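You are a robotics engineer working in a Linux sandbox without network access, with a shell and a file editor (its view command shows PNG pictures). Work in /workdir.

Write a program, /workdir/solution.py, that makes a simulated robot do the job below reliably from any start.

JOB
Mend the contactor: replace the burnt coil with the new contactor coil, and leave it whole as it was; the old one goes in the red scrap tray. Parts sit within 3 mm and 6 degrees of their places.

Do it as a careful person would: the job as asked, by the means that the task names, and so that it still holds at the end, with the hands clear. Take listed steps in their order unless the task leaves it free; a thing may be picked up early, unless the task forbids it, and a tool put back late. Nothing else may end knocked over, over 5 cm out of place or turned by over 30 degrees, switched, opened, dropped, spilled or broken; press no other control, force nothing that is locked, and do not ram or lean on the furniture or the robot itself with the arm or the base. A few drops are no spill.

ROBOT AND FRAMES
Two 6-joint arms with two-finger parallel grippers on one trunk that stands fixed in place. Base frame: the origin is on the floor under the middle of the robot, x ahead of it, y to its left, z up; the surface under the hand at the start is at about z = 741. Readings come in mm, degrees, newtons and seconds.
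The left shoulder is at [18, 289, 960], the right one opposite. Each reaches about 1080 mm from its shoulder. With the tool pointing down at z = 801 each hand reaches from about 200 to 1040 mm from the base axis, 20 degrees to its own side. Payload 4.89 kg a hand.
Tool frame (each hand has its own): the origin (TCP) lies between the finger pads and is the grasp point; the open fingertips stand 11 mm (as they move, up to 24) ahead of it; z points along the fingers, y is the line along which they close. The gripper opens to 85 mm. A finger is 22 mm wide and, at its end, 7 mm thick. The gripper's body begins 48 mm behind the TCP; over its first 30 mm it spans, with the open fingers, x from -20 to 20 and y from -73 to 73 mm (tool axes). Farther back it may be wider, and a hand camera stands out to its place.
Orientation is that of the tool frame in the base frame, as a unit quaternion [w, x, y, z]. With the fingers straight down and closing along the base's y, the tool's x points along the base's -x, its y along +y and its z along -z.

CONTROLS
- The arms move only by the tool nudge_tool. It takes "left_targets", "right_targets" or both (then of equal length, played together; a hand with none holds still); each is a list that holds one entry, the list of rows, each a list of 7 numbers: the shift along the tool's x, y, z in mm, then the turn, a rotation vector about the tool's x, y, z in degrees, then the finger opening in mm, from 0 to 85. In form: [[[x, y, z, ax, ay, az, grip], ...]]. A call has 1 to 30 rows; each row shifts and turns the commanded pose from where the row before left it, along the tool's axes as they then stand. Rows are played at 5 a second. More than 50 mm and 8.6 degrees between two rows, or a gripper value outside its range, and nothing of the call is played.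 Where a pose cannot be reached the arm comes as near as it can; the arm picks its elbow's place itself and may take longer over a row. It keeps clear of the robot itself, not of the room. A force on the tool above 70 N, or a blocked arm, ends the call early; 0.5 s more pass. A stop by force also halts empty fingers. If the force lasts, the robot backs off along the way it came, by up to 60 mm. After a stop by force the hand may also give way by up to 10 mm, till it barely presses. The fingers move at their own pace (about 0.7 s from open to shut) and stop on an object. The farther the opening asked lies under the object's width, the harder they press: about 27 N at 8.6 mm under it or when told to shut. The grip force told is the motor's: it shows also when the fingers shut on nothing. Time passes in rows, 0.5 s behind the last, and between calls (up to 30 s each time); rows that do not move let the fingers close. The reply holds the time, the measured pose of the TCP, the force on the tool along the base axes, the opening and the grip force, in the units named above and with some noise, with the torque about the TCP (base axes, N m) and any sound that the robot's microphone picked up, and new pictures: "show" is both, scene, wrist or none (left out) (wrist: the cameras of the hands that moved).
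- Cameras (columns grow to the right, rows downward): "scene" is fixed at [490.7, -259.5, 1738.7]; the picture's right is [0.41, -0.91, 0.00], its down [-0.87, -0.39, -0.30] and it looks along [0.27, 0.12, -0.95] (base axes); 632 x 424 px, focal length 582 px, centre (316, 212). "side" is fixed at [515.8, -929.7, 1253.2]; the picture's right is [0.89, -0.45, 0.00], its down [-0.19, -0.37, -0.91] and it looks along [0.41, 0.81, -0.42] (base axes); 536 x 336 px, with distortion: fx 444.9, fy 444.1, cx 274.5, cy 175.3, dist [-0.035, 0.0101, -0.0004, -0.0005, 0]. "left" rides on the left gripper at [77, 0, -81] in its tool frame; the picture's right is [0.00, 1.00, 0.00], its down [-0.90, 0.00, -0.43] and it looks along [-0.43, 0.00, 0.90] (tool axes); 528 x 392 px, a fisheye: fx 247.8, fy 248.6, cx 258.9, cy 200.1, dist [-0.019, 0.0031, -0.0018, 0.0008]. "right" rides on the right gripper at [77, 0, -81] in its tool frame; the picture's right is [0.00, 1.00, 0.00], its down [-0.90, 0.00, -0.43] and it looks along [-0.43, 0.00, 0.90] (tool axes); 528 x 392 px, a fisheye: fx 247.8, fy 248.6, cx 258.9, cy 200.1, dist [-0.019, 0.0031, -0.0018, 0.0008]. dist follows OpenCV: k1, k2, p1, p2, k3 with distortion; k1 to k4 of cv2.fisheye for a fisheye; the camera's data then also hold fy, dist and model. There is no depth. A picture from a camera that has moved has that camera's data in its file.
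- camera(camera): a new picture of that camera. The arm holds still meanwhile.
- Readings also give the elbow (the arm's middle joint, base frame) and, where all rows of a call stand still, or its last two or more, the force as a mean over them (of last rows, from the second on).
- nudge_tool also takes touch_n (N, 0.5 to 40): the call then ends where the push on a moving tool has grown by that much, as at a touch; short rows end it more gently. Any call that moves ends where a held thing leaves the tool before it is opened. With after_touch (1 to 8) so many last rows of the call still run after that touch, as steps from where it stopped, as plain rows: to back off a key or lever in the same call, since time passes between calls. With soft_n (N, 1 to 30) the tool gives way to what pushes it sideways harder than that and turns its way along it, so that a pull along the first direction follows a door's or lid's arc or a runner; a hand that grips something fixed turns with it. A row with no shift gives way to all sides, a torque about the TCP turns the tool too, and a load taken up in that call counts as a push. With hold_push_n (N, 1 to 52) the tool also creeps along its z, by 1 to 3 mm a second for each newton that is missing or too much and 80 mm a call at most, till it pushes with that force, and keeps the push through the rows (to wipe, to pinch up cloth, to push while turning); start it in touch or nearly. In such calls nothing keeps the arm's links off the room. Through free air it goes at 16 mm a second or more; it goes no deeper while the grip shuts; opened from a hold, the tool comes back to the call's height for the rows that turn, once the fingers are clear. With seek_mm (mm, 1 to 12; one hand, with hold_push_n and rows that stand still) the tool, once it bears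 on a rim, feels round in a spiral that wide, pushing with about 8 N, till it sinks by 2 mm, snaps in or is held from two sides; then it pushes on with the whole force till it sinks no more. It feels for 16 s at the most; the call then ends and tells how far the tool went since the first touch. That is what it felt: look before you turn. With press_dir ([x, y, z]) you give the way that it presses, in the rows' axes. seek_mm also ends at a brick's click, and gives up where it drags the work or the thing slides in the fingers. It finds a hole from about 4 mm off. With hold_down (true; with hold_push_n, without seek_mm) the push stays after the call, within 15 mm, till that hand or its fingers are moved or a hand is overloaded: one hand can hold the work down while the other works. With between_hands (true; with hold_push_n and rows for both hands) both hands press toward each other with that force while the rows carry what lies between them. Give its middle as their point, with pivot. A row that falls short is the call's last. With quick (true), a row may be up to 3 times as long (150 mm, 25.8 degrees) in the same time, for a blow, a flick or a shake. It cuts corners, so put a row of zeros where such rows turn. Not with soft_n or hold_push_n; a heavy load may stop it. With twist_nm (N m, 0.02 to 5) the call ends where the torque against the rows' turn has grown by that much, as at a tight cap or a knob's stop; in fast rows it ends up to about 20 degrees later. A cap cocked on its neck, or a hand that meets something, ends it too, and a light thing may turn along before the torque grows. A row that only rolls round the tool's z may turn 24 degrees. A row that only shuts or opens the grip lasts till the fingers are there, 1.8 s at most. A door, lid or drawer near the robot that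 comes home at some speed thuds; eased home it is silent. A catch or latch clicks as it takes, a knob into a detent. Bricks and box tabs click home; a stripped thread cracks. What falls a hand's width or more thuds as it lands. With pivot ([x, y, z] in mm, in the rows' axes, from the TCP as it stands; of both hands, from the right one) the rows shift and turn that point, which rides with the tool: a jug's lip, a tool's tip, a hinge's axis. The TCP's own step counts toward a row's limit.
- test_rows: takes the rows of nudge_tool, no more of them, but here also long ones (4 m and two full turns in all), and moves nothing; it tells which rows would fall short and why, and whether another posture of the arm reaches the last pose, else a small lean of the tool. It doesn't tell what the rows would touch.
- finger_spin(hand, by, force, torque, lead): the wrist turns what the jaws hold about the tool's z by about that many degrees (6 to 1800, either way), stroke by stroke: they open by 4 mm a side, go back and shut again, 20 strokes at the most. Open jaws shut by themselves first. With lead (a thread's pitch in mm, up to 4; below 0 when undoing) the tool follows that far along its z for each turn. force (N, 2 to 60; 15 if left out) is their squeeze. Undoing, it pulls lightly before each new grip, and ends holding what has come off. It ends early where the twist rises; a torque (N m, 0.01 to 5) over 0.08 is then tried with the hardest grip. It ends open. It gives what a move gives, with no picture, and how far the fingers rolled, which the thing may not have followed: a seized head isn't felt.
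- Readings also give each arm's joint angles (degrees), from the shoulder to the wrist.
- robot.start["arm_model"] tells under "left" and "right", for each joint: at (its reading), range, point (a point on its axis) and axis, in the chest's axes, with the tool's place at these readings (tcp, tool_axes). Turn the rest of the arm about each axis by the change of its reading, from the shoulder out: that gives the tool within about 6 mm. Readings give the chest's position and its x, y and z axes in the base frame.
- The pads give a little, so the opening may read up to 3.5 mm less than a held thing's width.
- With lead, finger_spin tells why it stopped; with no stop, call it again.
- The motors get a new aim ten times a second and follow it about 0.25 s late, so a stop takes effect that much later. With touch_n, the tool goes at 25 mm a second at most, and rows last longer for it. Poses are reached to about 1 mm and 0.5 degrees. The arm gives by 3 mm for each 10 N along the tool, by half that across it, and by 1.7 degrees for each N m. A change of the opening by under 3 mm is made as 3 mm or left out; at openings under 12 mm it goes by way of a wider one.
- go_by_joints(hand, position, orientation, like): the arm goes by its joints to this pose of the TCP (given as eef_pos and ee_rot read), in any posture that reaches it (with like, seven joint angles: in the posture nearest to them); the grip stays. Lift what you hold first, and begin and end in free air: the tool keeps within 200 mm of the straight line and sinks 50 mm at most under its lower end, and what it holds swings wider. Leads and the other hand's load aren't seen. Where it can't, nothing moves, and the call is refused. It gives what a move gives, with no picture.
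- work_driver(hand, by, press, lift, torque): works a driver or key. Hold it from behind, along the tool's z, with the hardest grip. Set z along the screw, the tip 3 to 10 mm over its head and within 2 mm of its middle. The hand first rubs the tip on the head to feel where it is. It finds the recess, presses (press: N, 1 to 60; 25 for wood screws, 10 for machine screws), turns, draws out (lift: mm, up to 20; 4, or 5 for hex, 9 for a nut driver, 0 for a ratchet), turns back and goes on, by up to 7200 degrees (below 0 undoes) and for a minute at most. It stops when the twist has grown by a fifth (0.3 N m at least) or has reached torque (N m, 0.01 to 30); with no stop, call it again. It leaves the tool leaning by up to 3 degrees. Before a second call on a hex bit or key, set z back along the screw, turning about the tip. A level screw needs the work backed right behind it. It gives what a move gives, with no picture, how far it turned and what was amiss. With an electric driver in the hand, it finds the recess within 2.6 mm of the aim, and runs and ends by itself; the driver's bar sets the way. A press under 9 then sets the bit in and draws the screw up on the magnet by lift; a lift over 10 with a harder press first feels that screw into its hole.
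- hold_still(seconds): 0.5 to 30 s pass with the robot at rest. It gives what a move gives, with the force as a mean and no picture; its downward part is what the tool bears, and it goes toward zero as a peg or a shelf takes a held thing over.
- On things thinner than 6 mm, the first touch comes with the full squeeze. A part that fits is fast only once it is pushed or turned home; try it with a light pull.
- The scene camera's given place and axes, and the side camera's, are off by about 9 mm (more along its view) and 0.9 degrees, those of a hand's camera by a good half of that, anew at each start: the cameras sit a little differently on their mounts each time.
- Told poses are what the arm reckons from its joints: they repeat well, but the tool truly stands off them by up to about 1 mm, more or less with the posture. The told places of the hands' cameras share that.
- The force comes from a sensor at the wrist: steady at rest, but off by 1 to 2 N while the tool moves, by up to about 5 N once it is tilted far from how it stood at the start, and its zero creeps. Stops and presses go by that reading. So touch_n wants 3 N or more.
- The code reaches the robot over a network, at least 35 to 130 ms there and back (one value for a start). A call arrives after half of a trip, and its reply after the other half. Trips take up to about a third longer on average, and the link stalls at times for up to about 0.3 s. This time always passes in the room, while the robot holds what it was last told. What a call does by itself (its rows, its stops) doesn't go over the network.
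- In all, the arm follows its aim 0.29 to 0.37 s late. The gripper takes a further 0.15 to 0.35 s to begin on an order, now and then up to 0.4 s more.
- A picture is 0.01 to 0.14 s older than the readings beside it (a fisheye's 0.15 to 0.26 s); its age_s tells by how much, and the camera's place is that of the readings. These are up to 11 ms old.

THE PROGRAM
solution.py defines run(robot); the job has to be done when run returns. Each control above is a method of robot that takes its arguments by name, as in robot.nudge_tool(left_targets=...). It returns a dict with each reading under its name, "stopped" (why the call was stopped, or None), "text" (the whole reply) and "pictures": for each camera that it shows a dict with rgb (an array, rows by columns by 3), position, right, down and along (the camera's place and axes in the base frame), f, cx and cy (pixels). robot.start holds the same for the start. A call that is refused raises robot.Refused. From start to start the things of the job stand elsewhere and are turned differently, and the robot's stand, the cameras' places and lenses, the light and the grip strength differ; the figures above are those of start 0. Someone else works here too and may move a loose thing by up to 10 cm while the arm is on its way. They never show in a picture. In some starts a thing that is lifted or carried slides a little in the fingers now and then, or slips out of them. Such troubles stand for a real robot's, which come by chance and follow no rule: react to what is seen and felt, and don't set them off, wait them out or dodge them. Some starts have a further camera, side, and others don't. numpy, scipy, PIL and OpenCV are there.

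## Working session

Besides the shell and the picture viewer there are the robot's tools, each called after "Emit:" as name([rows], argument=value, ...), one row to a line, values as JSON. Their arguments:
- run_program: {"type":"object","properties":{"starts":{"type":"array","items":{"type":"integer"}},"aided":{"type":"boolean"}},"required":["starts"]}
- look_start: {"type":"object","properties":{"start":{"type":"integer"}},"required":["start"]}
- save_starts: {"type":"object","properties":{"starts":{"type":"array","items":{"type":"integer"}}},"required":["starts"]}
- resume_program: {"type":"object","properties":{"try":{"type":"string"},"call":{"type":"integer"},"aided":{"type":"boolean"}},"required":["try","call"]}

Start 0 reads:
t: 0.0
left_eef_pos: [595.4, 108.0, 1033.7]
left_ee_rot: [0.0, 0.0, 1.0, 0.0]
left_force: [0.0, 0.0, 0.0]
left_ft_torque: [0.0, 0.0, 0.0]
left_grip_width: 85.3
left_grasp_force: 0.0
left_joint angles: [17.7, 16.9, 0.0, 86.5, 103.4, 90.0, 17.7]
left_elbow: [176.0, 376.1, 1366.9]
right_eef_pos: [581.2, -445.6, 999.9]
right_ee_rot: [0.0, 0.0, 1.0, 0.0]
right_force: [0.0, 0.0, 0.0]
right_ft_torque: [0.0, 0.0, 0.0]
right_grip_width: 85.3
right_grasp_force: 0.0
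right_joint angles: [-17.7, 5.2, 0.0, 105.9, 111.2, 90.0, -17.7]
right_elbow: [99.1, -425.0, 1382.8]
chest position: [0.0, 0.0, 960.0]
chest axes: [[1.0, 0.0, 0.0], [0.0, 1.0, 0.0], [0.0, 0.0, 1.0]]
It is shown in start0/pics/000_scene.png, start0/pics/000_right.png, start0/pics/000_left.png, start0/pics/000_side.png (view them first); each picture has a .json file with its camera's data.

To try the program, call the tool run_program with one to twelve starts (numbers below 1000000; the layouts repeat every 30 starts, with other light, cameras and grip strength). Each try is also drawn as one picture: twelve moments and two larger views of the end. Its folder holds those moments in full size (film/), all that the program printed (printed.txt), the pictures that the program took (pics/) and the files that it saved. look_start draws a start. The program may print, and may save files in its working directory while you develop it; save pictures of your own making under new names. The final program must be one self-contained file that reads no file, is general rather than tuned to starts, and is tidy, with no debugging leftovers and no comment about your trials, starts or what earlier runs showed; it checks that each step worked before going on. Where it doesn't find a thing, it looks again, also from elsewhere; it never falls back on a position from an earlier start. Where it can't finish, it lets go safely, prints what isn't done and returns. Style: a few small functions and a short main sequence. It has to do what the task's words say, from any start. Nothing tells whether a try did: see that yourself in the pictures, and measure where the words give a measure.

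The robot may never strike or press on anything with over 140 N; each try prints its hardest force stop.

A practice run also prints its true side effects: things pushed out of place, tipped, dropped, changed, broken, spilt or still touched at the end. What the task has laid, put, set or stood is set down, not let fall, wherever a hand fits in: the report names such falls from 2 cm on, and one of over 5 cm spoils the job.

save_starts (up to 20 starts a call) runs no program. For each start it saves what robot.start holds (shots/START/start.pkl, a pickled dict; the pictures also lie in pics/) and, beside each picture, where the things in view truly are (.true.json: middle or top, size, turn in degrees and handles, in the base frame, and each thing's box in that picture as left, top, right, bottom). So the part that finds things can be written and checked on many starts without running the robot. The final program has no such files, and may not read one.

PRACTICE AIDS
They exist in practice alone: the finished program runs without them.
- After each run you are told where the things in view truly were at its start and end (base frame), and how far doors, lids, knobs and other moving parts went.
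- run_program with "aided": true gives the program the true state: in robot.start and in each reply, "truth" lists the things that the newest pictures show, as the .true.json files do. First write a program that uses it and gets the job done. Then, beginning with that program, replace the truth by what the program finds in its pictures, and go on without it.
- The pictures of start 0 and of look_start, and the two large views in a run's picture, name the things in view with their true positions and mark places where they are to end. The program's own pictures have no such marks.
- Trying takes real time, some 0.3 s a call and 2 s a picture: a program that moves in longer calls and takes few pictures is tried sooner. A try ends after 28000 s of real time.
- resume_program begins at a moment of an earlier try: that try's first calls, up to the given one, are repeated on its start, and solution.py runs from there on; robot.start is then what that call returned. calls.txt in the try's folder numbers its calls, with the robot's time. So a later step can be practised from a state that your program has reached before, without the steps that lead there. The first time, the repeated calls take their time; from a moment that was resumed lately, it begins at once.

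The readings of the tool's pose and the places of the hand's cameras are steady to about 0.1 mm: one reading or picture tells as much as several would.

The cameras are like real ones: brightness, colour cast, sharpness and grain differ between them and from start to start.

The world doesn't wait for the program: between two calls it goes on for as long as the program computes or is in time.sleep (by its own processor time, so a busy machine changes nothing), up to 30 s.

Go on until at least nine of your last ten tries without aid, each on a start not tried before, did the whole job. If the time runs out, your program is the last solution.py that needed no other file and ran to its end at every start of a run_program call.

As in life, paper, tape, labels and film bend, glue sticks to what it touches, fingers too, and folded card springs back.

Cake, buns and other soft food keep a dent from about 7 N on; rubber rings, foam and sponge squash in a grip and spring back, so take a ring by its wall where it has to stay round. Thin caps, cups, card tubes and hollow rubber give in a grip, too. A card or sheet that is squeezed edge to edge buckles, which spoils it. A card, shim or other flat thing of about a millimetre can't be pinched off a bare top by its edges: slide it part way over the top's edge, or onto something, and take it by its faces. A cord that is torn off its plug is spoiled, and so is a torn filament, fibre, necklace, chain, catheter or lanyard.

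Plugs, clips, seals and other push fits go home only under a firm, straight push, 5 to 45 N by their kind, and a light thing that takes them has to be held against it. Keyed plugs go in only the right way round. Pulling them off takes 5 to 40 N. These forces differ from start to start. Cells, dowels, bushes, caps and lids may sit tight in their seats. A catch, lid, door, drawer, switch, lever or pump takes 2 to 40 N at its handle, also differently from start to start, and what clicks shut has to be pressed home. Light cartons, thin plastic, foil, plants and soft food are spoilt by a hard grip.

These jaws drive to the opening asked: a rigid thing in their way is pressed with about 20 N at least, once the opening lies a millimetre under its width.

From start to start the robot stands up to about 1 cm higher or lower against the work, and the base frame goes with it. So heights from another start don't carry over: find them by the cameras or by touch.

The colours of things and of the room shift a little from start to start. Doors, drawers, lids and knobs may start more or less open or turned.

```bash
cd /workdir; ls -laR . | head -50; cat start0/pics/*.json; nproc; free -g
```

```text
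.:
total 16
drwxr-xr-x  4 agent agent 4096 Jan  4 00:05 .
drwxr-xr-x 22 root  root  4096 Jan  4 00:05 ..
drwxr-xr-x  2 agent agent 4096 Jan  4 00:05 pics
drwxr-xr-x  3 agent agent 4096 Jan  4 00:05 start0

./pics:
total 8
drwxr-xr-x 2 agent agent 4096 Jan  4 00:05 .
drwxr-xr-x 4 agent agent 4096 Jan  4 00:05 ..

./start0:
total 12
drwxr-xr-x 3 agent agent 4096 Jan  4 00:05 .
drwxr-xr-x 4 agent agent 4096 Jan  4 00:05 ..
drwxr-xr-x 2 agent agent 4096 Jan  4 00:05 pics

./start0/pics:
total 1288
drwxr-xr-x 2 agent agent   4096 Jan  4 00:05 .
drwxr-xr-x 3 agent agent   4096 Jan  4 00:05 ..
-rw-r--r-- 1 agent agent    270 Jan  1  1970 000_left.json
-rw-r--r-- 1 agent agent 302682 Jan  1  1970 000_left.png
-rw-r--r-- 1 agent agent    267 Jan  1  1970 000_right.json
-rw-r--r-- 1 agent agent 301682 Jan  1  1970 000_right.png
-rw-r--r-- 1 agent agent    195 Jan  1  1970 000_scene.json
-rw-r--r-- 1 agent agent 431605 Jan  1  1970 000_scene.png
-rw-r--r-- 1 agent agent    276 Jan  1  1970 000_side.json
-rw-r--r-- 1 agent agent 252504 Jan  1  1970 000_side.png
{"position": [520.3, 108.3, 1114.8], "right": [0.0001, 1.0, -0.0008], "down": [0.9022, 0.0002, 0.4313], "along": [0.4313, -0.0008, -0.9022], "f": 247.8, "cx": 258.9, "cy": 200.1, "fy": 248.6, "dist": [-0.019, 0.0031, -0.0018, 0.0008], "model": "fisheye", "age_s": 0.216}{"position": [503.7, -444.7, 1079.9], "right": [0.0002, 1.0, -0.001], "down": [0.9019, 0.0003, 0.432], "along": [0.432, -0.001, -0.9019], "f": 247.8, "cx": 258.9, "cy": 200.1, "fy": 248.6, "dist": [-0.019, 0.0031, -0.0018, 0.0008], "model": "fisheye", "age_s": 0.211}{"position": [490.7, -259.5, 1738.7], "right": [0.4081, -0.9129, 0.0], "down": [-0.871, -0.3894, -0.2996], "along": [0.2735, 0.1223, -0.9541], "f": 582.5, "cx": 316.0, "cy": 212.0, "age_s": 0.08}{"position":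 [515.8, -929.7, 1253.2], "right": [0.8911, -0.4538, 0.0], "down": [-0.1897, -0.3726, -0.9084], "along": [0.4122, 0.8095, -0.4181], "f": 444.9, "cx": 274.5, "cy": 175.3, "fy": 444.1, "dist": [-0.035, 0.0101, -0.0004, -0.0005, 0], "model": "radial", "age_s": 0.067}2
               total        used        free      shared  buff/cache   available
Mem:               3           0           3           0           0           3
Swap:              0           0           0
```

View /workdir/start0/pics/000_scene.png

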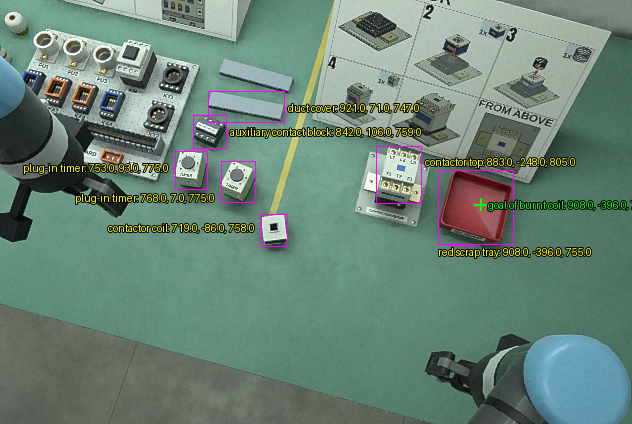

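View /workdir/start0/pics/000_right.png

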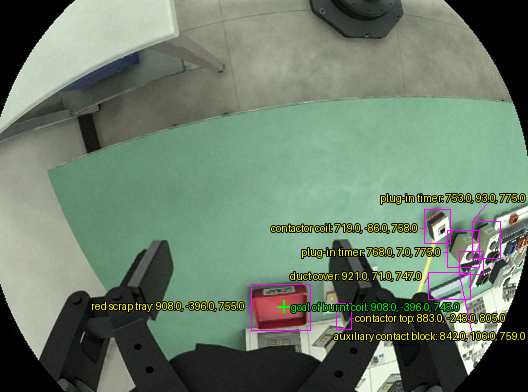

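View /workdir/start0/pics/000_left.png

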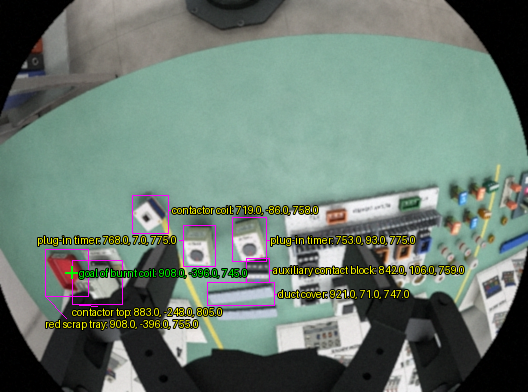

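View /workdir/start0/pics/000_side.png

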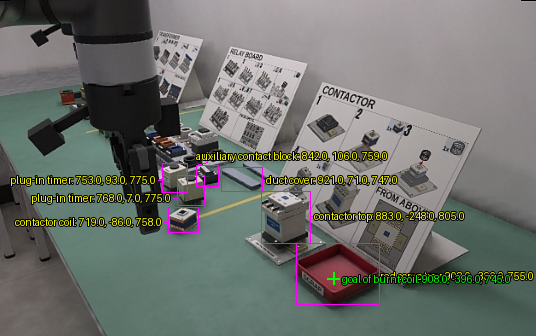

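Emit:
save_starts(starts=[0,1,2,3,4,5,6,7,8,9,10,11,12,13,14,15,16,17,18,19])

```text
shots/0: start.pkl, pics/000_scene.true.json, pics/000_right.true.json, pics/000_left.true.json, pics/000_side.true.json
shots/1: start.pkl, pics/000_scene.true.json, pics/000_right.true.json, pics/000_left.true.json, pics/000_side.true.json
shots/2: start.pkl, pics/000_scene.true.json, pics/000_right.true.json, pics/000_left.true.json, pics/000_side.true.json
shots/3: start.pkl, pics/000_scene.true.json, pics/000_right.true.json, pics/000_left.true.json, pics/000_side.true.json
shots/4: start.pkl, pics/000_scene.true.json, pics/000_right.true.json, pics/000_left.true.json, pics/000_side.true.json
shots/5: start.pkl, pics/000_scene.true.json, pics/000_right.true.json, pics/000_left.true.json, pics/000_side.true.json
shots/6: start.pkl, pics/000_scene.true.json, pics/000_right.true.json, pics/000_left.true.json, pics/000_side.true.json
shots/7: start.pkl, pics/000_scene.true.json, pics/000_right.true.json, pics/000_left.true.json, pics/000_side.true.json
shots/8: start.pkl, pics/000_scene.true.json, pics/000_right.true.json, pics/000_left.true.json, pics/000_side.true.json
shots/9: start.pkl, pics/000_scene.true.json, pics/000_right.true.json, pics/000_left.true.json, pics/000_side.true.json
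shots/10: start.pkl, pics/000_scene.true.json, pics/000_right.true.json, pics/000_left.true.json, pics/000_side.true.json
shots/11: start.pkl, pics/000_scene.true.json, pics/000_right.true.json, pics/000_left.true.json, pics/000_side.true.json
shots/12: start.pkl, pics/000_scene.true.json, pics/000_right.true.json, pics/000_left.true.json, pics/000_side.true.json
shots/13: start.pkl, pics/000_scene.true.json, pics/000_right.true.json, pics/000_left.true.json, pics/000_side.true.json
shots/14: start.pkl, pics/000_scene.true.json, pics/000_right.true.json, pics/000_left.true.json, pics/000_side.true.json
shots/15: start.pkl, pics/000_scene.true.json, pics/000_right.true.json, pics/000_left.true.json, pics/000_side.true.json
shots/16: start.pkl, pics/000_scene.true.json, pics/000_right.true.json, pics/000_left.true.json, pics/000_side.true.json
shots/17: start.pkl, pics/000_scene.true.json, pics/000_right.true.json, pics/000_left.true.json, pics/000_side.true.json
shots/18: start.pkl, pics/000_scene.true.json, pics/000_right.true.json, pics/000_left.true.json, pics/000_side.true.json
shots/19: start.pkl, pics/000_scene.true.json, pics/000_right.true.json, pics/000_left.true.json, pics/000_side.true.json
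```

```bash
cd /workdir; ls -R shots | head -40; cat shots/0/pics/*scene*.true.json; python3 -c "import cv2,scipy,numpy,sys;print(cv2.__version__,scipy.__version__,numpy.__version__,sys.version)"; pip list 2>/dev/null
```

```text
shots:
0
1
10
11
12
13
14
15
16
17
18
19
2
3
4
5
6
7
8
9

shots/0:
pics
start.pkl

shots/0/pics:
000_left.json
000_left.png
000_left.true.json
000_right.json
000_right.png
000_right.true.json
000_scene.json
000_scene.png
000_scene.true.json
000_side.json
000_side.png
000_side.true.json

{"time_s": 0.0, "things": [{"name": "contactor coil", "centre": [719.0, -86.0, 758.0], "size": [40.0, 44.0, 34.0], "yaw": 122.0, "tilt": 0, "foot_top_z": [741.0, 775.0], "box": [261, 214, 287, 246]}, {"name": "contactor top", "centre": [883.0, -248.0, 805.0], "size": [56.0, 78.0, 80.0], "yaw": -80.0, "tilt": 0, "foot_top_z": [766.0, 845.0], "box": [376, 146, 421, 203]}, {"name": "scrap", "top": [908.0, -396.0, 745.0], "size": [104.0, 104.0], "yaw": -83.0}, {"name": "plug-in timer", "centre": [753.0, 93.0, 775.0], "size": [40.0, 50.0, 67.0], "yaw": -73.0, "tilt": 0, "foot_top_z": [741.0, 808.0], "box": [175, 151, 207, 189]}, {"name": "plug-in timer", "centre": [768.0, 7.0, 775.0], "size": [40.0, 50.0, 67.0], "yaw": -88.0, "tilt": 0, "foot_top_z": [741.0, 808.0], "box": [221, 161, 255, 202]}, {"name": "auxiliary contact block", "centre": [842.0, 106.0, 759.0], "size": [44.0, 46.0, 36.0], "yaw": -89.0, "tilt": 0, "foot_top_z": [741.0, 777.0], "box": [193, 115, 226, 148]}, {"name": "red scrap tray", "centre": [908.0, -396.0, 755.0], "size": [110.0, 110.0, 28.0], "yaw": -83.0, "tilt": 0, "foot_top_z": [741.0, 769.0], "box": [438, 170, 513, 244]}, {"name": "duct cover", "centre": [921.0, 71.0, 747.0], "size": [142.0, 31.0, 12.0], "yaw": -77.0, "tilt": 0, "foot_top_z":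 [741.0, 753.0], "box": [208, 91, 284, 122]}]}4.12.0 1.16.1 2.3.5 3.13.15 (main, Aug  5 2026, 12:25:43) [GCC 15.3.0]
```

Emit:
save_starts(starts=[20,21,22,23,24,25,26,27,28,29,30,31,32,33,34,35,36,37,38,39])

```text
shots/20: start.pkl, pics/000_scene.true.json, pics/000_right.true.json, pics/000_left.true.json, pics/000_side.true.json
shots/21: start.pkl, pics/000_scene.true.json, pics/000_right.true.json, pics/000_left.true.json, pics/000_side.true.json
shots/22: start.pkl, pics/000_scene.true.json, pics/000_right.true.json, pics/000_left.true.json, pics/000_side.true.json
shots/23: start.pkl, pics/000_scene.true.json, pics/000_right.true.json, pics/000_left.true.json, pics/000_side.true.json
shots/24: start.pkl, pics/000_scene.true.json, pics/000_right.true.json, pics/000_left.true.json, pics/000_side.true.json
shots/25: start.pkl, pics/000_scene.true.json, pics/000_right.true.json, pics/000_left.true.json, pics/000_side.true.json
shots/26: start.pkl, pics/000_scene.true.json, pics/000_right.true.json, pics/000_left.true.json, pics/000_side.true.json
shots/27: start.pkl, pics/000_scene.true.json, pics/000_right.true.json, pics/000_left.true.json, pics/000_side.true.json
shots/28: start.pkl, pics/000_scene.true.json, pics/000_right.true.json, pics/000_left.true.json, pics/000_side.true.json
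shots/29: start.pkl, pics/000_scene.true.json, pics/000_right.true.json, pics/000_left.true.json, pics/000_side.true.json
shots/30: start.pkl, pics/000_scene.true.json, pics/000_right.true.json, pics/000_left.true.json, pics/000_side.true.json
shots/31: start.pkl, pics/000_scene.true.json, pics/000_right.true.json, pics/000_left.true.json, pics/000_side.true.json
shots/32: start.pkl, pics/000_scene.true.json, pics/000_right.true.json, pics/000_left.true.json, pics/000_side.true.json
shots/33: start.pkl, pics/000_scene.true.json, pics/000_right.true.json, pics/000_left.true.json, pics/000_side.true.json
shots/34: start.pkl, pics/000_scene.true.json, pics/000_right.true.json, pics/000_left.true.json, pics/000_side.true.json
shots/35: start.pkl, pics/000_scene.true.json, pics/000_right.true.json, pics/000_left.true.json, pics/000_side.true.json
shots/36: start.pkl, pics/000_scene.true.json, pics/000_right.true.json, pics/000_left.true.json, pics/000_side.true.json
shots/37: start.pkl, pics/000_scene.true.json, pics/000_right.true.json, pics/000_left.true.json, pics/000_side.true.json
shots/38: start.pkl, pics/000_scene.true.json, pics/000_right.true.json, pics/000_left.true.json, pics/000_side.true.json
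shots/39: start.pkl, pics/000_scene.true.json, pics/000_right.true.json, pics/000_left.true.json, pics/000_side.true.json
```

```bash
cd /workdir; mkdir -p dev; cat > dev/lst.py <<'E'
import json,glob,pickle,numpy as np
for s in range(40):
    d=pickle.load(open(f'shots/{s}/start.pkl','rb'))
    T={}
    for f in glob.glob(f'shots/{s}/pics/*.true.json'):
        for t in json.load(open(f))['things']:
            T[t['name']+str(t.get('centre'))]=t
    print(s,list(d['pictures']),d['left_eef_pos'],d['right_eef_pos'],d['pictures']['scene']['position'],d['pictures']['scene']['rgb'].shape,d['pictures']['right']['rgb'].shape,d['pictures']['right']['f'],d['pictures']['right'].get('model'))
    for t in T.values():
        if any(k in t['name'] for k in('contactor','red scrap','coil','spring')): print('    ',t['name'],t['centre'],t['size'],t['yaw'],t['foot_top_z'])
    print('     other:',[t['name'] for t in T.values() if not any(k in t['name'] for k in('contactor','scrap','coil','spring'))])
print({k:v for k,v in d.items() if k!='pictures'})
E
python3 dev/lst.py
```

```text
0 ['scene', 'right', 'left', 'side'] [595.4, 108.0, 1033.7] [581.2, -445.6, 999.9] [ 490.7 -259.5 1738.7] (424, 632, 3) (392, 528, 3) 247.8 fisheye
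     contactor coil [719.0, -86.0, 758.0] [40.0, 44.0, 34.0] 122.0 [741.0, 775.0]
     contactor top [883.0, -248.0, 805.0] [56.0, 78.0, 80.0] -80.0 [766.0, 845.0]
     red scrap tray [908.0, -396.0, 755.0] [110.0, 110.0, 28.0] -83.0 [741.0, 769.0]
     other: ['plug-in timer', 'plug-in timer', 'auxiliary contact block', 'duct cover']
1 ['scene', 'right', 'left', 'side'] [560.2, 17.7, 1085.4] [559.6, -568.8, 1076.8] [ 515.5 -543.7 1710.7] (424, 632, 3) (392, 528, 3) 247.8 fisheye
     contactor coil [637.0, -233.0, 760.0] [40.0, 44.0, 34.0] 167.0 [743.0, 777.0]
     contactor top [740.0, -329.0, 807.0] [56.0, 78.0, 80.0] -79.0 [767.0, 847.0]
     red scrap tray [768.0, -476.0, 757.0] [110.0, 110.0, 28.0] -82.0 [743.0, 771.0]
     other: ['plug-in timer', 'plug-in timer', 'auxiliary contact block', 'duct cover', 'duct cover']
2 ['scene', 'right', 'left', 'side'] [605.2, 67.6, 1047.8] [475.3, -461.6, 1070.0] [ 708.9 -289.5 1774. ] (424, 632, 3) (392, 528, 3) 247.8 fisheye
     contactor coil [689.0, -322.0, 754.0] [40.0, 44.0, 34.0] 45.0 [737.0, 771.0]
     contactor top [806.0, -234.0, 801.0] [56.0, 78.0, 80.0] -76.0 [761.0, 840.0]
     other: ['plug-in timer', 'plug-in timer', 'auxiliary contact block', 'duct cover', 'duct cover']
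3 ['scene', 'right', 'left', 'side'] [470.7, -61.7, 1008.1] [492.0, -579.9, 996.4] [ 701.3 -403.4 1695.7] (424, 632, 3) (392, 528, 3) 247.8 fisheye
     contactor coil [774.0, -239.0, 748.0] [40.0, 44.0, 34.0] 39.0 [731.0, 765.0]
     contactor top [745.0, -345.0, 795.0] [56.0, 78.0, 80.0] -85.0 [755.0, 835.0]
     red scrap tray [758.0, -495.0, 745.0] [110.0, 110.0, 28.0] -88.0 [731.0, 759.0]
     other: ['plug-in timer', 'plug-in timer', 'auxiliary contact block', 'duct cover']
4 ['scene', 'right', 'left', 'side'] [559.7, 31.3, 1040.8] [509.9, -524.2, 1062.0] [ 507.4 -297.9 1737.1] (424, 632, 3) (392, 528, 3) 247.8 fisheye
     contactor coil [801.0, -128.0, 764.0] [40.0, 44.0, 34.0] 8.0 [747.0, 781.0]
     contactor top [783.0, -243.0, 811.0] [56.0, 78.0, 80.0] -80.0 [771.0, 850.0]
     other: ['plug-in timer', 'plug-in timer', 'auxiliary contact block', 'duct cover', 'duct cover']
5 ['scene', 'right', 'left', 'side'] [556.4, -69.4, 1048.4] [395.2, -543.1, 1005.2] [ 372.8 -131.4 1687.2] (424, 632, 3) (392, 528, 3) 247.8 fisheye
     contactor coil [535.0, -360.0, 759.0] [40.0, 44.0, 34.0] -59.0 [742.0, 776.0]
     contactor top [597.0, -483.0, 806.0] [56.0, 78.0, 80.0] -93.0 [766.0, 845.0]
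     red scrap tray [588.0, -633.0, 756.0] [110.0, 110.0, 28.0] -96.0 [742.0, 770.0]
     other: ['plug-in timer', 'plug-in timer', 'auxiliary contact block', 'duct cover', 'duct cover']
6 ['scene', 'right', 'left', 'side'] [566.0, 375.1, 1102.5] [606.9, -103.2, 1058.5] [ 829.6  146.2 1794. ] (424, 632, 3) (392, 528, 3) 247.8 fisheye
     contactor coil [766.0, 98.0, 757.0] [40.0, 44.0, 34.0] 19.0 [740.0, 774.0]
     contactor top [900.0, 149.0, 804.0] [56.0, 78.0, 80.0] -57.0 [764.0, 844.0]
     other: ['plug-in timer', 'plug-in timer', 'auxiliary contact block', 'duct cover']
7 ['scene', 'right', 'left', 'side'] [560.8, 16.1, 1095.8] [495.9, -500.1, 1019.3] [ 483.7 -316.8 1744.5] (424, 632, 3) (392, 528, 3) 247.8 fisheye
     contactor coil [842.0, -124.0, 766.0] [40.0, 44.0, 34.0] 31.0 [749.0, 783.0]
     contactor top [782.0, -288.0, 813.0] [56.0, 78.0, 80.0] -80.0 [774.0, 853.0]
     red scrap tray [808.0, -435.0, 763.0] [110.0, 110.0, 28.0] -83.0 [749.0, 777.0]
     other: ['plug-in timer', 'plug-in timer', 'auxiliary contact block', 'duct cover']
8 ['scene', 'right', 'left', 'side'] [553.4, 90.0, 1090.7] [519.0, -396.5, 1050.6] [ 455.5   21.5 2046. ] (424, 632, 3) (392, 528, 3) 247.8 fisheye
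     contactor coil [835.0, -108.0, 755.0] [40.0, 44.0, 34.0] 140.0 [738.0, 772.0]
     contactor top [875.0, -226.0, 802.0] [56.0, 78.0, 80.0] -78.0 [762.0, 842.0]
     other: ['plug-in timer', 'plug-in timer', 'auxiliary contact block']
9 ['scene', 'right', 'left', 'side'] [559.5, 40.5, 1082.5] [507.2, -409.2, 1003.3] [ 633.1 -342.9 1794.2] (424, 632, 3) (392, 528, 3) 247.8 fisheye
     contactor coil [786.0, -150.0, 761.0] [40.0, 44.0, 34.0] -157.0 [744.0, 778.0]
     contactor top [885.0, -236.0, 808.0] [56.0, 78.0, 80.0] -77.0 [768.0, 847.0]
     other: ['plug-in timer', 'plug-in timer', 'auxiliary contact block']
10 ['scene', 'right', 'left', 'side'] [559.8, 23.4, 1047.0] [490.2, -348.8, 1010.3] [ 394.2 -404.3 2037.6] (424, 632, 3) (392, 528, 3) 247.8 fisheye
     contactor coil [878.0, -111.0, 759.0] [40.0, 44.0, 34.0] -26.0 [742.0, 776.0]
     contactor top [831.0, -280.0, 806.0] [56.0, 78.0, 80.0] -81.0 [766.0, 846.0]
     other: ['plug-in timer', 'plug-in timer', 'auxiliary contact block', 'duct cover']
11 ['scene', 'right', 'left', 'side'] [472.7, -31.2, 1107.6] [487.4, -546.4, 1081.2] [ 371.   -92.8 1743.9] (424, 632, 3) (392, 528, 3) 247.8 fisheye
     contactor coil [551.0, -243.0, 760.0] [40.0, 44.0, 34.0] -9.0 [743.0, 777.0]
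     contactor top [701.0, -430.0, 807.0] [56.0, 78.0, 80.0] -92.0 [767.0, 847.0]
     red scrap tray [695.0, -580.0, 757.0] [110.0, 110.0, 28.0] -95.0 [743.0, 771.0]
     other: ['plug-in timer', 'plug-in timer', 'auxiliary contact block']
12 ['scene', 'right', 'left', 'side'] [578.7, 409.1, 1094.0] [663.0, -233.6, 1031.8] [ 649.9  -68.5 1754.1] (424, 632, 3) (392, 528, 3) 247.8 fisheye
     contactor coil [750.0, 18.0, 764.0] [40.0, 44.0, 34.0] -44.0 [747.0, 781.0]
     contactor top [915.0, 160.0, 811.0] [56.0, 78.0, 80.0] -57.0 [771.0, 851.0]
     other: ['plug-in timer', 'plug-in timer', 'auxiliary contact block', 'duct cover']
13 ['scene', 'right', 'left', 'side'] [468.8, -71.1, 1037.3] [483.0, -621.8, 1001.5] [ 406.  -295.9 1719.2] (424, 632, 3) (392, 528, 3) 247.8 fisheye
     contactor coil [674.0, -223.0, 752.0] [40.0, 44.0, 34.0] 23.0 [735.0, 769.0]
     contactor top [700.0, -427.0, 799.0] [56.0, 78.0, 80.0] -92.0 [759.0, 839.0]
     red scrap tray [696.0, -577.0, 749.0] [110.0, 110.0, 28.0] -95.0 [735.0, 763.0]
     other: ['plug-in timer', 'plug-in timer', 'auxiliary contact block', 'duct cover']
14 ['scene', 'right', 'left', 'side'] [560.1, -26.3, 1061.7] [441.1, -458.2, 1076.3] [ 553.6 -128.5 1759.1] (424, 632, 3) (392, 528, 3) 247.8 fisheye
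     contactor coil [629.0, -336.0, 765.0] [40.0, 44.0, 34.0] 46.0 [748.0, 782.0]
     contactor top [596.0, -459.0, 812.0] [56.0, 78.0, 80.0] -91.0 [772.0, 851.0]
     red scrap tray [594.0, -609.0, 762.0] [110.0, 110.0, 28.0] -94.0 [748.0, 776.0]
     other: ['plug-in timer', 'auxiliary contact block', 'plug-in timer', 'duct cover', 'duct cover', 'leaflet']
15 ['scene', 'right', 'left', 'side'] [556.1, -72.7, 1033.9] [421.3, -608.8, 1011.1] [ 488.8 -433.9 1705.1] (424, 632, 3) (392, 528, 3) 247.8 fisheye
     contactor coil [649.0, -224.0, 753.0] [40.0, 44.0, 34.0] -12.0 [736.0, 770.0]
     contactor top [735.0, -370.0, 800.0] [56.0, 78.0, 80.0] -89.0 [760.0, 840.0]
     red scrap tray [738.0, -520.0, 750.0] [110.0, 110.0, 28.0] -92.0 [736.0, 764.0]
     other: ['plug-in timer', 'plug-in timer', 'auxiliary contact block', 'duct cover', 'duct cover']
16 ['scene', 'right', 'left', 'side'] [471.5, -57.8, 1107.9] [495.5, -622.5, 1010.8] [ 250.9 -367.  1675.6] (424, 632, 3) (392, 528, 3) 247.8 fisheye
     contactor coil [664.0, -236.0, 761.0] [40.0, 44.0, 34.0] -47.0 [744.0, 778.0]
     contactor top [612.0, -380.0, 808.0] [56.0, 78.0, 80.0] -87.0 [768.0, 848.0]
     red scrap tray [620.0, -530.0, 758.0] [110.0, 110.0, 28.0] -90.0 [744.0, 772.0]
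     other: ['plug-in timer', 'plug-in timer', 'auxiliary contact block', 'duct cover', 'leaflet']
17 ['scene', 'right', 'left', 'side'] [560.5, 8.8, 1042.1] [512.5, -518.1, 1049.4] [ 842.8 -172.1 1789.4] (424, 632, 3) (392, 528, 3) 247.8 fisheye
     contactor coil [705.0, -115.0, 759.0] [40.0, 44.0, 34.0] 146.0 [742.0, 776.0]
     contactor top [807.0, -283.0, 806.0] [56.0, 78.0, 80.0] -76.0 [766.0, 845.0]
     other: ['plug-in timer', 'plug-in timer', 'auxiliary contact block', 'duct cover', 'duct cover']
18 ['scene', 'right', 'left', 'side'] [559.6, -33.3, 1031.3] [546.7, -572.4, 1026.1] [ 305.4 -451.8 2022. ] (424, 632, 3) (392, 528, 3) 247.8 fisheye
     contactor coil [610.0, -278.0, 756.0] [40.0, 44.0, 34.0] 72.0 [739.0, 773.0]
     contactor top [805.0, -284.0, 803.0] [56.0, 78.0, 80.0] -82.0 [763.0, 843.0]
     red scrap tray [825.0, -433.0, 753.0] [110.0, 110.0, 28.0] -85.0 [739.0, 767.0]
     other: ['plug-in timer', 'plug-in timer', 'auxiliary contact block', 'duct cover']
19 ['scene', 'right', 'left', 'side'] [558.9, 44.1, 1083.5] [546.3, -461.4, 1076.9] [ 775.9  -77.2 1752.2] (424, 632, 3) (392, 528, 3) 247.8 fisheye
     contactor coil [922.0, -248.0, 755.0] [40.0, 44.0, 34.0] 47.0 [738.0, 772.0]
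     contactor top [790.0, -244.0, 802.0] [56.0, 78.0, 80.0] -76.0 [762.0, 842.0]
     red scrap tray [826.0, -389.0, 752.0] [110.0, 110.0, 28.0] -79.0 [738.0, 766.0]
     other: ['plug-in timer', 'plug-in timer', 'auxiliary contact block', 'duct cover']
20 ['scene', 'right', 'left', 'side'] [559.2, -33.6, 1029.4] [434.0, -562.4, 1085.6] [ 457.2 -171.4 1737.6] (424, 632, 3) (392, 528, 3) 247.8 fisheye
     contactor coil [565.0, -335.0, 761.0] [40.0, 44.0, 34.0] -161.0 [744.0, 778.0]
     contactor top [626.0, -526.0, 808.0] [56.0, 78.0, 80.0] -101.0 [768.0, 848.0]
     red scrap tray [599.0, -674.0, 758.0] [110.0, 110.0, 28.0] -104.0 [744.0, 772.0]
     other: ['plug-in timer', 'plug-in timer', 'auxiliary contact block', 'duct cover', 'duct cover']
21 ['scene', 'right', 'left', 'side'] [560.3, -15.3, 1070.8] [430.6, -444.8, 1059.1] [ 194.2 -306.4 2083.2] (424, 632, 3) (392, 528, 3) 247.8 fisheye
     contactor coil [632.0, -305.0, 753.0] [40.0, 44.0, 34.0] 80.0 [736.0, 770.0]
     contactor top [608.0, -469.0, 800.0] [56.0, 78.0, 80.0] -99.0 [760.0, 839.0]
     red scrap tray [585.0, -618.0, 750.0] [110.0, 110.0, 28.0] -102.0 [736.0, 764.0]
     other: ['plug-in timer', 'plug-in timer', 'auxiliary contact block', 'duct cover', 'duct cover']
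22 ['scene', 'right', 'left', 'side'] [554.4, 82.7, 1086.2] [509.2, -326.4, 1054.3] [ 428.5 -234.1 1703.1] (424, 632, 3) (392, 528, 3) 247.8 fisheye
     contactor coil [917.0, -115.0, 766.0] [40.0, 44.0, 34.0] 141.0 [749.0, 783.0]
     contactor top [835.0, -182.0, 813.0] [56.0, 78.0, 80.0] -76.0 [773.0, 852.0]
     other: ['plug-in timer', 'plug-in timer', 'auxiliary contact block', 'duct cover']
23 ['scene', 'right', 'left', 'side'] [559.9, -32.6, 1070.2] [558.3, -559.0, 992.8] [ 490.7  -65.8 1627.5] (424, 632, 3) (392, 528, 3) 247.8 fisheye
     contactor coil [707.0, -195.0, 755.0] [40.0, 44.0, 34.0] 35.0 [738.0, 772.0]
     contactor top [770.0, -306.0, 802.0] [56.0, 78.0, 80.0] -83.0 [762.0, 842.0]
     red scrap tray [787.0, -455.0, 752.0] [110.0, 110.0, 28.0] -86.0 [738.0, 766.0]
     other: ['plug-in timer', 'plug-in timer', 'auxiliary contact block', 'duct cover']
24 ['scene', 'right', 'left', 'side'] [560.3, -13.5, 1078.1] [474.1, -496.0, 1064.9] [ 414.3 -307.2 1721.7] (424, 632, 3) (392, 528, 3) 247.8 fisheye
     contactor coil [764.0, -204.0, 765.0] [40.0, 44.0, 34.0] 16.0 [748.0, 782.0]
     contactor top [775.0, -381.0, 812.0] [56.0, 78.0, 80.0] -84.0 [772.0, 852.0]
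     red scrap tray [790.0, -530.0, 762.0] [110.0, 110.0, 28.0] -87.0 [748.0, 776.0]
     other: ['plug-in timer', 'plug-in timer', 'auxiliary contact block', 'duct cover']
25 ['scene', 'right', 'left', 'side'] [469.8, -64.5, 1108.9] [487.3, -514.8, 1055.5] [ 680.6 -337.1 1727.3] (424, 632, 3) (392, 528, 3) 247.8 fisheye
     contactor coil [529.0, -209.0, 762.0] [40.0, 44.0, 34.0] -159.0 [745.0, 779.0]
     contactor top [578.0, -388.0, 809.0] [56.0, 78.0, 80.0] -90.0 [770.0, 849.0]
     red scrap tray [577.0, -538.0, 759.0] [110.0, 110.0, 28.0] -93.0 [745.0, 773.0]
     other: ['plug-in timer', 'plug-in timer', 'auxiliary contact block', 'duct cover', 'duct cover']
26 ['scene', 'right', 'left', 'side'] [542.1, 143.5, 1064.7] [570.8, -382.3, 1100.7] [ 379.5 -254.1 1747.9] (424, 632, 3) (392, 528, 3) 247.8 fisheye
     contactor coil [930.0, -129.0, 761.0] [40.0, 44.0, 34.0] -113.0 [744.0, 778.0]
     contactor top [799.0, -227.0, 808.0] [56.0, 78.0, 80.0] -76.0 [768.0, 848.0]
     red scrap tray [648.0, -139.0, 758.0] [110.0, 110.0, 28.0] 156.0 [744.0, 772.0]
     other: ['plug-in timer', 'plug-in timer', 'auxiliary contact block', 'duct cover']
27 ['scene', 'right', 'left', 'side'] [555.4, 78.6, 1084.7] [616.3, -387.1, 1045.9] [ 439.9 -279.5 1655.8] (424, 632, 3) (392, 528, 3) 247.8 fisheye
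     contactor coil [782.0, 20.0, 766.0] [40.0, 44.0, 34.0] 98.0 [749.0, 783.0]
     contactor top [819.0, -191.0, 813.0] [56.0, 78.0, 80.0] -76.0 [773.0, 853.0]
     red scrap tray [855.0, -337.0, 763.0] [110.0, 110.0, 28.0] -79.0 [749.0, 777.0]
     other: ['plug-in timer', 'plug-in timer', 'auxiliary contact block', 'duct cover']
28 ['scene', 'right', 'left', 'side'] [473.3, -33.7, 1102.0] [402.0, -621.6, 1092.3] [ 335.3 -223.6 1698.2] (424, 632, 3) (392, 528, 3) 247.8 fisheye
     contactor coil [681.0, -258.0, 766.0] [40.0, 44.0, 34.0] -4.0 [749.0, 783.0]
     contactor top [612.0, -435.0, 813.0] [56.0, 78.0, 80.0] -93.0 [773.0, 853.0]
     red scrap tray [603.0, -584.0, 763.0] [110.0, 110.0, 28.0] -96.0 [749.0, 777.0]
     other: ['plug-in timer', 'plug-in timer', 'auxiliary contact block', 'duct cover']
29 ['scene', 'right', 'left', 'side'] [474.2, -0.8, 1108.5] [511.6, -579.1, 1027.1] [ 244.4 -235.9 2099.1] (424, 632, 3) (392, 528, 3) 247.8 fisheye
     contactor coil [580.0, -229.0, 761.0] [40.0, 44.0, 34.0] -106.0 [744.0, 778.0]
     contactor top [722.0, -375.0, 808.0] [56.0, 78.0, 80.0] -87.0 [769.0, 848.0]
     red scrap tray [729.0, -525.0, 758.0] [110.0, 110.0, 28.0] -90.0 [744.0, 772.0]
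     other: ['plug-in timer', 'plug-in timer', 'auxiliary contact block', 'leaflet']
30 ['scene', 'right', 'left', 'side'] [547.2, 121.5, 1088.7] [583.3, -508.7, 1109.1] [ 750.3 -114.  1786. ] (424, 632, 3) (392, 528, 3) 247.8 fisheye
     contactor coil [719.0, -86.0, 765.0] [40.0, 44.0, 34.0] 122.0 [748.0, 782.0]
     contactor top [884.0, -247.0, 812.0] [56.0, 78.0, 80.0] -80.0 [772.0, 851.0]
     other: ['plug-in timer', 'plug-in timer', 'auxiliary contact block']
31 ['scene', 'right', 'left', 'side'] [473.2, -36.7, 1110.5] [422.4, -441.5, 1057.5] [ 442.2 -287.6 1736.4] (424, 632, 3) (392, 528, 3) 247.8 fisheye
     contactor coil [637.0, -233.0, 763.0] [40.0, 44.0, 34.0] 167.0 [746.0, 780.0]
     contactor top [740.0, -329.0, 810.0] [56.0, 78.0, 80.0] -79.0 [771.0, 850.0]
     other: ['plug-in timer', 'plug-in timer', 'auxiliary contact block']
32 ['scene', 'right', 'left', 'side'] [555.7, 73.8, 1024.4] [548.0, -446.7, 1097.6] [ 469.5 -385.6 1746. ] (424, 632, 3) (392, 528, 3) 247.8 fisheye
     contactor coil [689.0, -322.0, 762.0] [40.0, 44.0, 34.0] 45.0 [745.0, 779.0]
     contactor top [806.0, -234.0, 809.0] [56.0, 78.0, 80.0] -76.0 [769.0, 849.0]
     other: ['plug-in timer', 'plug-in timer', 'auxiliary contact block', 'duct cover', 'duct cover']
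33 ['scene', 'right', 'left', 'side'] [471.5, -46.0, 1111.0] [428.5, -548.1, 1056.3] [ 478.  -447.  1701.3] (424, 632, 3) (392, 528, 3) 247.8 fisheye
     contactor coil [774.0, -239.0, 763.0] [40.0, 44.0, 34.0] 39.0 [746.0, 780.0]
     contactor top [745.0, -345.0, 810.0] [56.0, 78.0, 80.0] -85.0 [771.0, 850.0]
     other: ['plug-in timer', 'plug-in timer', 'auxiliary contact block']
34 ['scene', 'right', 'left', 'side'] [660.2, 130.3, 1003.8] [497.1, -389.8, 1020.2] [ 667.7 -219.4 1790.8] (424, 632, 3) (392, 528, 3) 247.8 fisheye
     contactor coil [801.0, -128.0, 763.0] [40.0, 44.0, 34.0] 8.0 [746.0, 780.0]
     contactor top [783.0, -243.0, 810.0] [56.0, 78.0, 80.0] -80.0 [770.0, 849.0]
     red scrap tray [810.0, -390.0, 760.0] [110.0, 110.0, 28.0] -83.0 [746.0, 774.0]
     other: ['plug-in timer', 'plug-in timer', 'auxiliary contact block', 'duct cover', 'duct cover', 'leaflet']
35 ['scene', 'right', 'left', 'side'] [465.5, -90.5, 999.9] [422.0, -468.7, 1094.7] [ 323.6   12.2 1984.8] (424, 632, 3) (392, 528, 3) 247.8 fisheye
     contactor coil [535.0, -360.0, 755.0] [40.0, 44.0, 34.0] -59.0 [738.0, 772.0]
     contactor top [597.0, -483.0, 802.0] [56.0, 78.0, 80.0] -93.0 [762.0, 841.0]
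     red scrap tray [588.0, -633.0, 752.0] [110.0, 110.0, 28.0] -96.0 [738.0, 766.0]
     other: ['plug-in timer', 'plug-in timer', 'auxiliary contact block', 'duct cover', 'duct cover']
36 ['scene', 'right', 'left', 'side'] [556.6, 328.9, 1038.6] [602.4, -133.5, 1064.5] [ 739.  -229.5 1718.6] (424, 632, 3) (392, 528, 3) 247.8 fisheye
     contactor coil [766.0, 98.0, 756.0] [40.0, 44.0, 34.0] 19.0 [739.0, 773.0]
     contactor top [900.0, 149.0, 803.0] [56.0, 78.0, 80.0] -57.0 [763.0, 843.0]
     other: ['plug-in timer', 'plug-in timer', 'auxiliary contact block', 'duct cover']
37 ['scene', 'right', 'left', 'side'] [473.9, 22.3, 1113.3] [481.3, -531.7, 1036.3] [ 345.1 -465.5 2066.1] (424, 632, 3) (392, 528, 3) 247.8 fisheye
     contactor coil [842.0, -124.0, 766.0] [40.0, 44.0, 34.0] 31.0 [749.0, 783.0]
     contactor top [782.0, -288.0, 813.0] [56.0, 78.0, 80.0] -80.0 [773.0, 853.0]
     red scrap tray [808.0, -435.0, 763.0] [110.0, 110.0, 28.0] -83.0 [749.0, 777.0]
     other: ['plug-in timer', 'plug-in timer', 'auxiliary contact block']
38 ['scene', 'right', 'left', 'side'] [599.2, 133.1, 1048.9] [535.9, -464.3, 1063.2] [ 379.3  -47.6 2061.6] (424, 632, 3) (392, 528, 3) 247.8 fisheye
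     contactor coil [835.0, -108.0, 762.0] [40.0, 44.0, 34.0] 140.0 [745.0, 779.0]
     contactor top [875.0, -226.0, 809.0] [56.0, 78.0, 80.0] -78.0 [769.0, 848.0]
     other: ['plug-in timer', 'plug-in timer', 'auxiliary contact block', 'duct cover']
39 ['scene', 'right', 'left', 'side'] [547.1, 121.9, 1093.5] [559.8, -487.4, 1043.0] [ 462.1 -334.1 1763.7] (424, 632, 3) (392, 528, 3) 247.8 fisheye
     contactor coil [786.0, -150.0, 762.0] [40.0, 44.0, 34.0] -157.0 [745.0, 779.0]
     contactor top [885.0, -236.0, 809.0] [56.0, 78.0, 80.0] -77.0 [769.0, 848.0]
     other: ['plug-in timer', 'plug-in timer', 'auxiliary contact block']
{'stopped': None, 'text': 't: 0.0\nleft_eef_pos: [547.1, 121.9, 1093.5]\nleft_ee_rot: [0.0, 0.0, 1.0, 0.0]\nleft_force: [0.0, 0.0, 0.0]\nleft_ft_torque: [0.0, 0.0, 0.0]\nleft_grip_width: 85.2\nleft_grasp_force: 0.0\nleft_joint angles: [17.9, 8.9, 0.0, 87.6, 96.5, 90.0, 17.9]\nleft_elbow: [120.1, 393.1, 1380.1]\nright_eef_pos: [559.8, -487.4, 1043.0]\nright_ee_rot: [-0.002, -0.001, 1.0, 0.0]\nright_force: [0.0, 0.0, 0.0]\nright_ft_torque: [0.0, 0.0, 0.0]\nright_grip_width: 85.2\nright_grasp_force: 0.0\nright_joint angles: [-23.1, 1.0, 0.0, 103.7, 104.5, 90.0, -23.2]\nright_elbow: [70.0, -417.2, 1385.2]\nchest position: [-0.1, -0.2, 960.1]\nchest axes: [[1.0, 0.0002, 0.0], [-0.0002, 1.0, 0.0], [0.0, 0.0, 1.0]]', 't': 0.0, 'left_eef_pos': [547.1, 121.9, 1093.5], 'left_ee_rot': [0.0, 0.0, 1.0, 0.0], 'left_force': [0.0, 0.0, 0.0], 'left_ft_torque': [0.0, 0.0, 0.0], 'left_grip_width': 85.2, 'left_grasp_force': 0.0, 'left_joint angles': [17.9, 8.9, 0.0, 87.6, 96.5, 90.0, 17.9], 'left_elbow': [120.1, 393.1, 1380.1], 'right_eef_pos': [559.8, -487.4, 1043.0], 'right_ee_rot': [-0.002, -0.001, 1.0, 0.0], 'right_force': [0.0, 0.0, 0.0], 'right_ft_torque':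 [0.0, 0.0, 0.0], 'right_grip_width': 85.2, 'right_grasp_force': 0.0, 'right_joint angles': [-23.1, 1.0, 0.0, 103.7, 104.5, 90.0, -23.2], 'right_elbow': [70.0, -417.2, 1385.2], 'chest position': [-0.1, -0.2, 960.1], 'chest axes': [[1.0, 0.0002, 0.0], [-0.0002, 1.0, 0.0], [0.0, 0.0, 1.0]], 'arm_model': {'left': {'at': [17.91, 8.88, 0.0, 87.62, 96.51, 90.0, 17.9], 'range': [[-170.0, 170.0], [-95.0, 112.0], [0.0, 0.0], [2.0, 164.0], [-66.0, 273.0], [-170.0, 170.0], [-175.0, 175.0]], 'point': [[60.0, 420.0, 0.0], [17.6, 288.7, 0.0], [17.6, 288.7, 0.0], [120.3, 393.2, 419.9], [490.9, 273.4, 375.5], [451.9, 152.6, 375.5], [547.0, 121.8, 275.5]], 'axis': [[0.0, 0.0, -1.0], [0.3075, 0.9516, 0.0], [0.0, 0.0, 0.0], [0.3075, 0.9516, 0.0], [-0.3075, -0.9516, 0.0], [0.9516, -0.3075, 0.0001], [-0.0001, 0.0, 1.0]], 'slides': [False, False, False, False, False, False, False], 'tcp': [547.0, 121.8, 133.5], 'tool_axes': [[-1.0, 0.0, -0.0001], [0.0, 1.0, 0.0], [0.0001, 0.0, -1.0]]}, 'right': {'at': [-23.1, 1.03, 0.0, 103.67, 104.54, 90.03, -23.19], 'range': [[-170.0, 170.0], [-95.0, 112.0], [0.0, 0.0], [2.0, 164.0], [-66.0, 273.0], [-170.0, 170.0], [-175.0, 175.0]], 'point': [[60.0, -420.0, 0.0], [114.1, -293.1, 0.0], [114.1, -293.1, 0.0], [69.8, -416.6, 424.9], [418.5, -565.3, 325.4], [468.4, -448.5, 325.4], [560.1, -487.7, 225.1]], 'axis': [[0.0, 0.0, 1.0], [0.3923, 0.9198, 0.0], [0.0, 0.0, 0.0], [0.3923, 0.9198, 0.0], [-0.3923, -0.9198, 0.0], [-0.9198, 0.3923, 0.0029], [-0.0028, 0.0007, -1.0]], 'slides': [False, False, False, False, False, False, False], 'tcp': [559.7, -487.6, 83.1], 'tool_axes': [[-1.0, -0.0016, 0.0028], [-0.0016, 1.0, 0.0007], [-0.0028, 0.0007, -1.0]]}}}
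```

```bash
cd /workdir; cat > dev/mont.py <<'E'
import sys,cv2,numpy as np
def mont(files,out,cols,scale=1):
    ims=[cv2.imread(f) if isinstance(f,str) else f for f in files]
    h=max(i.shape[0] for i in ims);w=max(i.shape[1] for i in ims)
    rows=(len(ims)+cols-1)//cols
    M=np.zeros((rows*h,cols*w,3),np.uint8)
    for k,i in enumerate(ims): M[k//cols*h:k//cols*h+i.shape[0],k%cols*w:k%cols*w+i.shape[1]]=i
    if scale!=1: M=cv2.resize(M,None,fx=scale,fy=scale,interpolation=cv2.INTER_CUBIC if scale>1 else cv2.INTER_AREA)
    cv2.imwrite(out,M)
if __name__=='__main__':
    mont(sys.argv[4:],sys.argv[1],int(sys.argv[2]),float(sys.argv[3]))
E
python3 dev/mont.py dev/m1.png 3 1 shots/{1,2,4,5,6,8,9,12,19}/pics/000_scene.png
python3 -c "
import cv2
i=cv2.imread('shots/0/pics/000_scene.png');cv2.imwrite('dev/c.png',cv2.resize(i[0:260,240:632],None,fx=4,fy=4,interpolation=cv2.INTER_CUBIC))"
```

```text
(no output)
```

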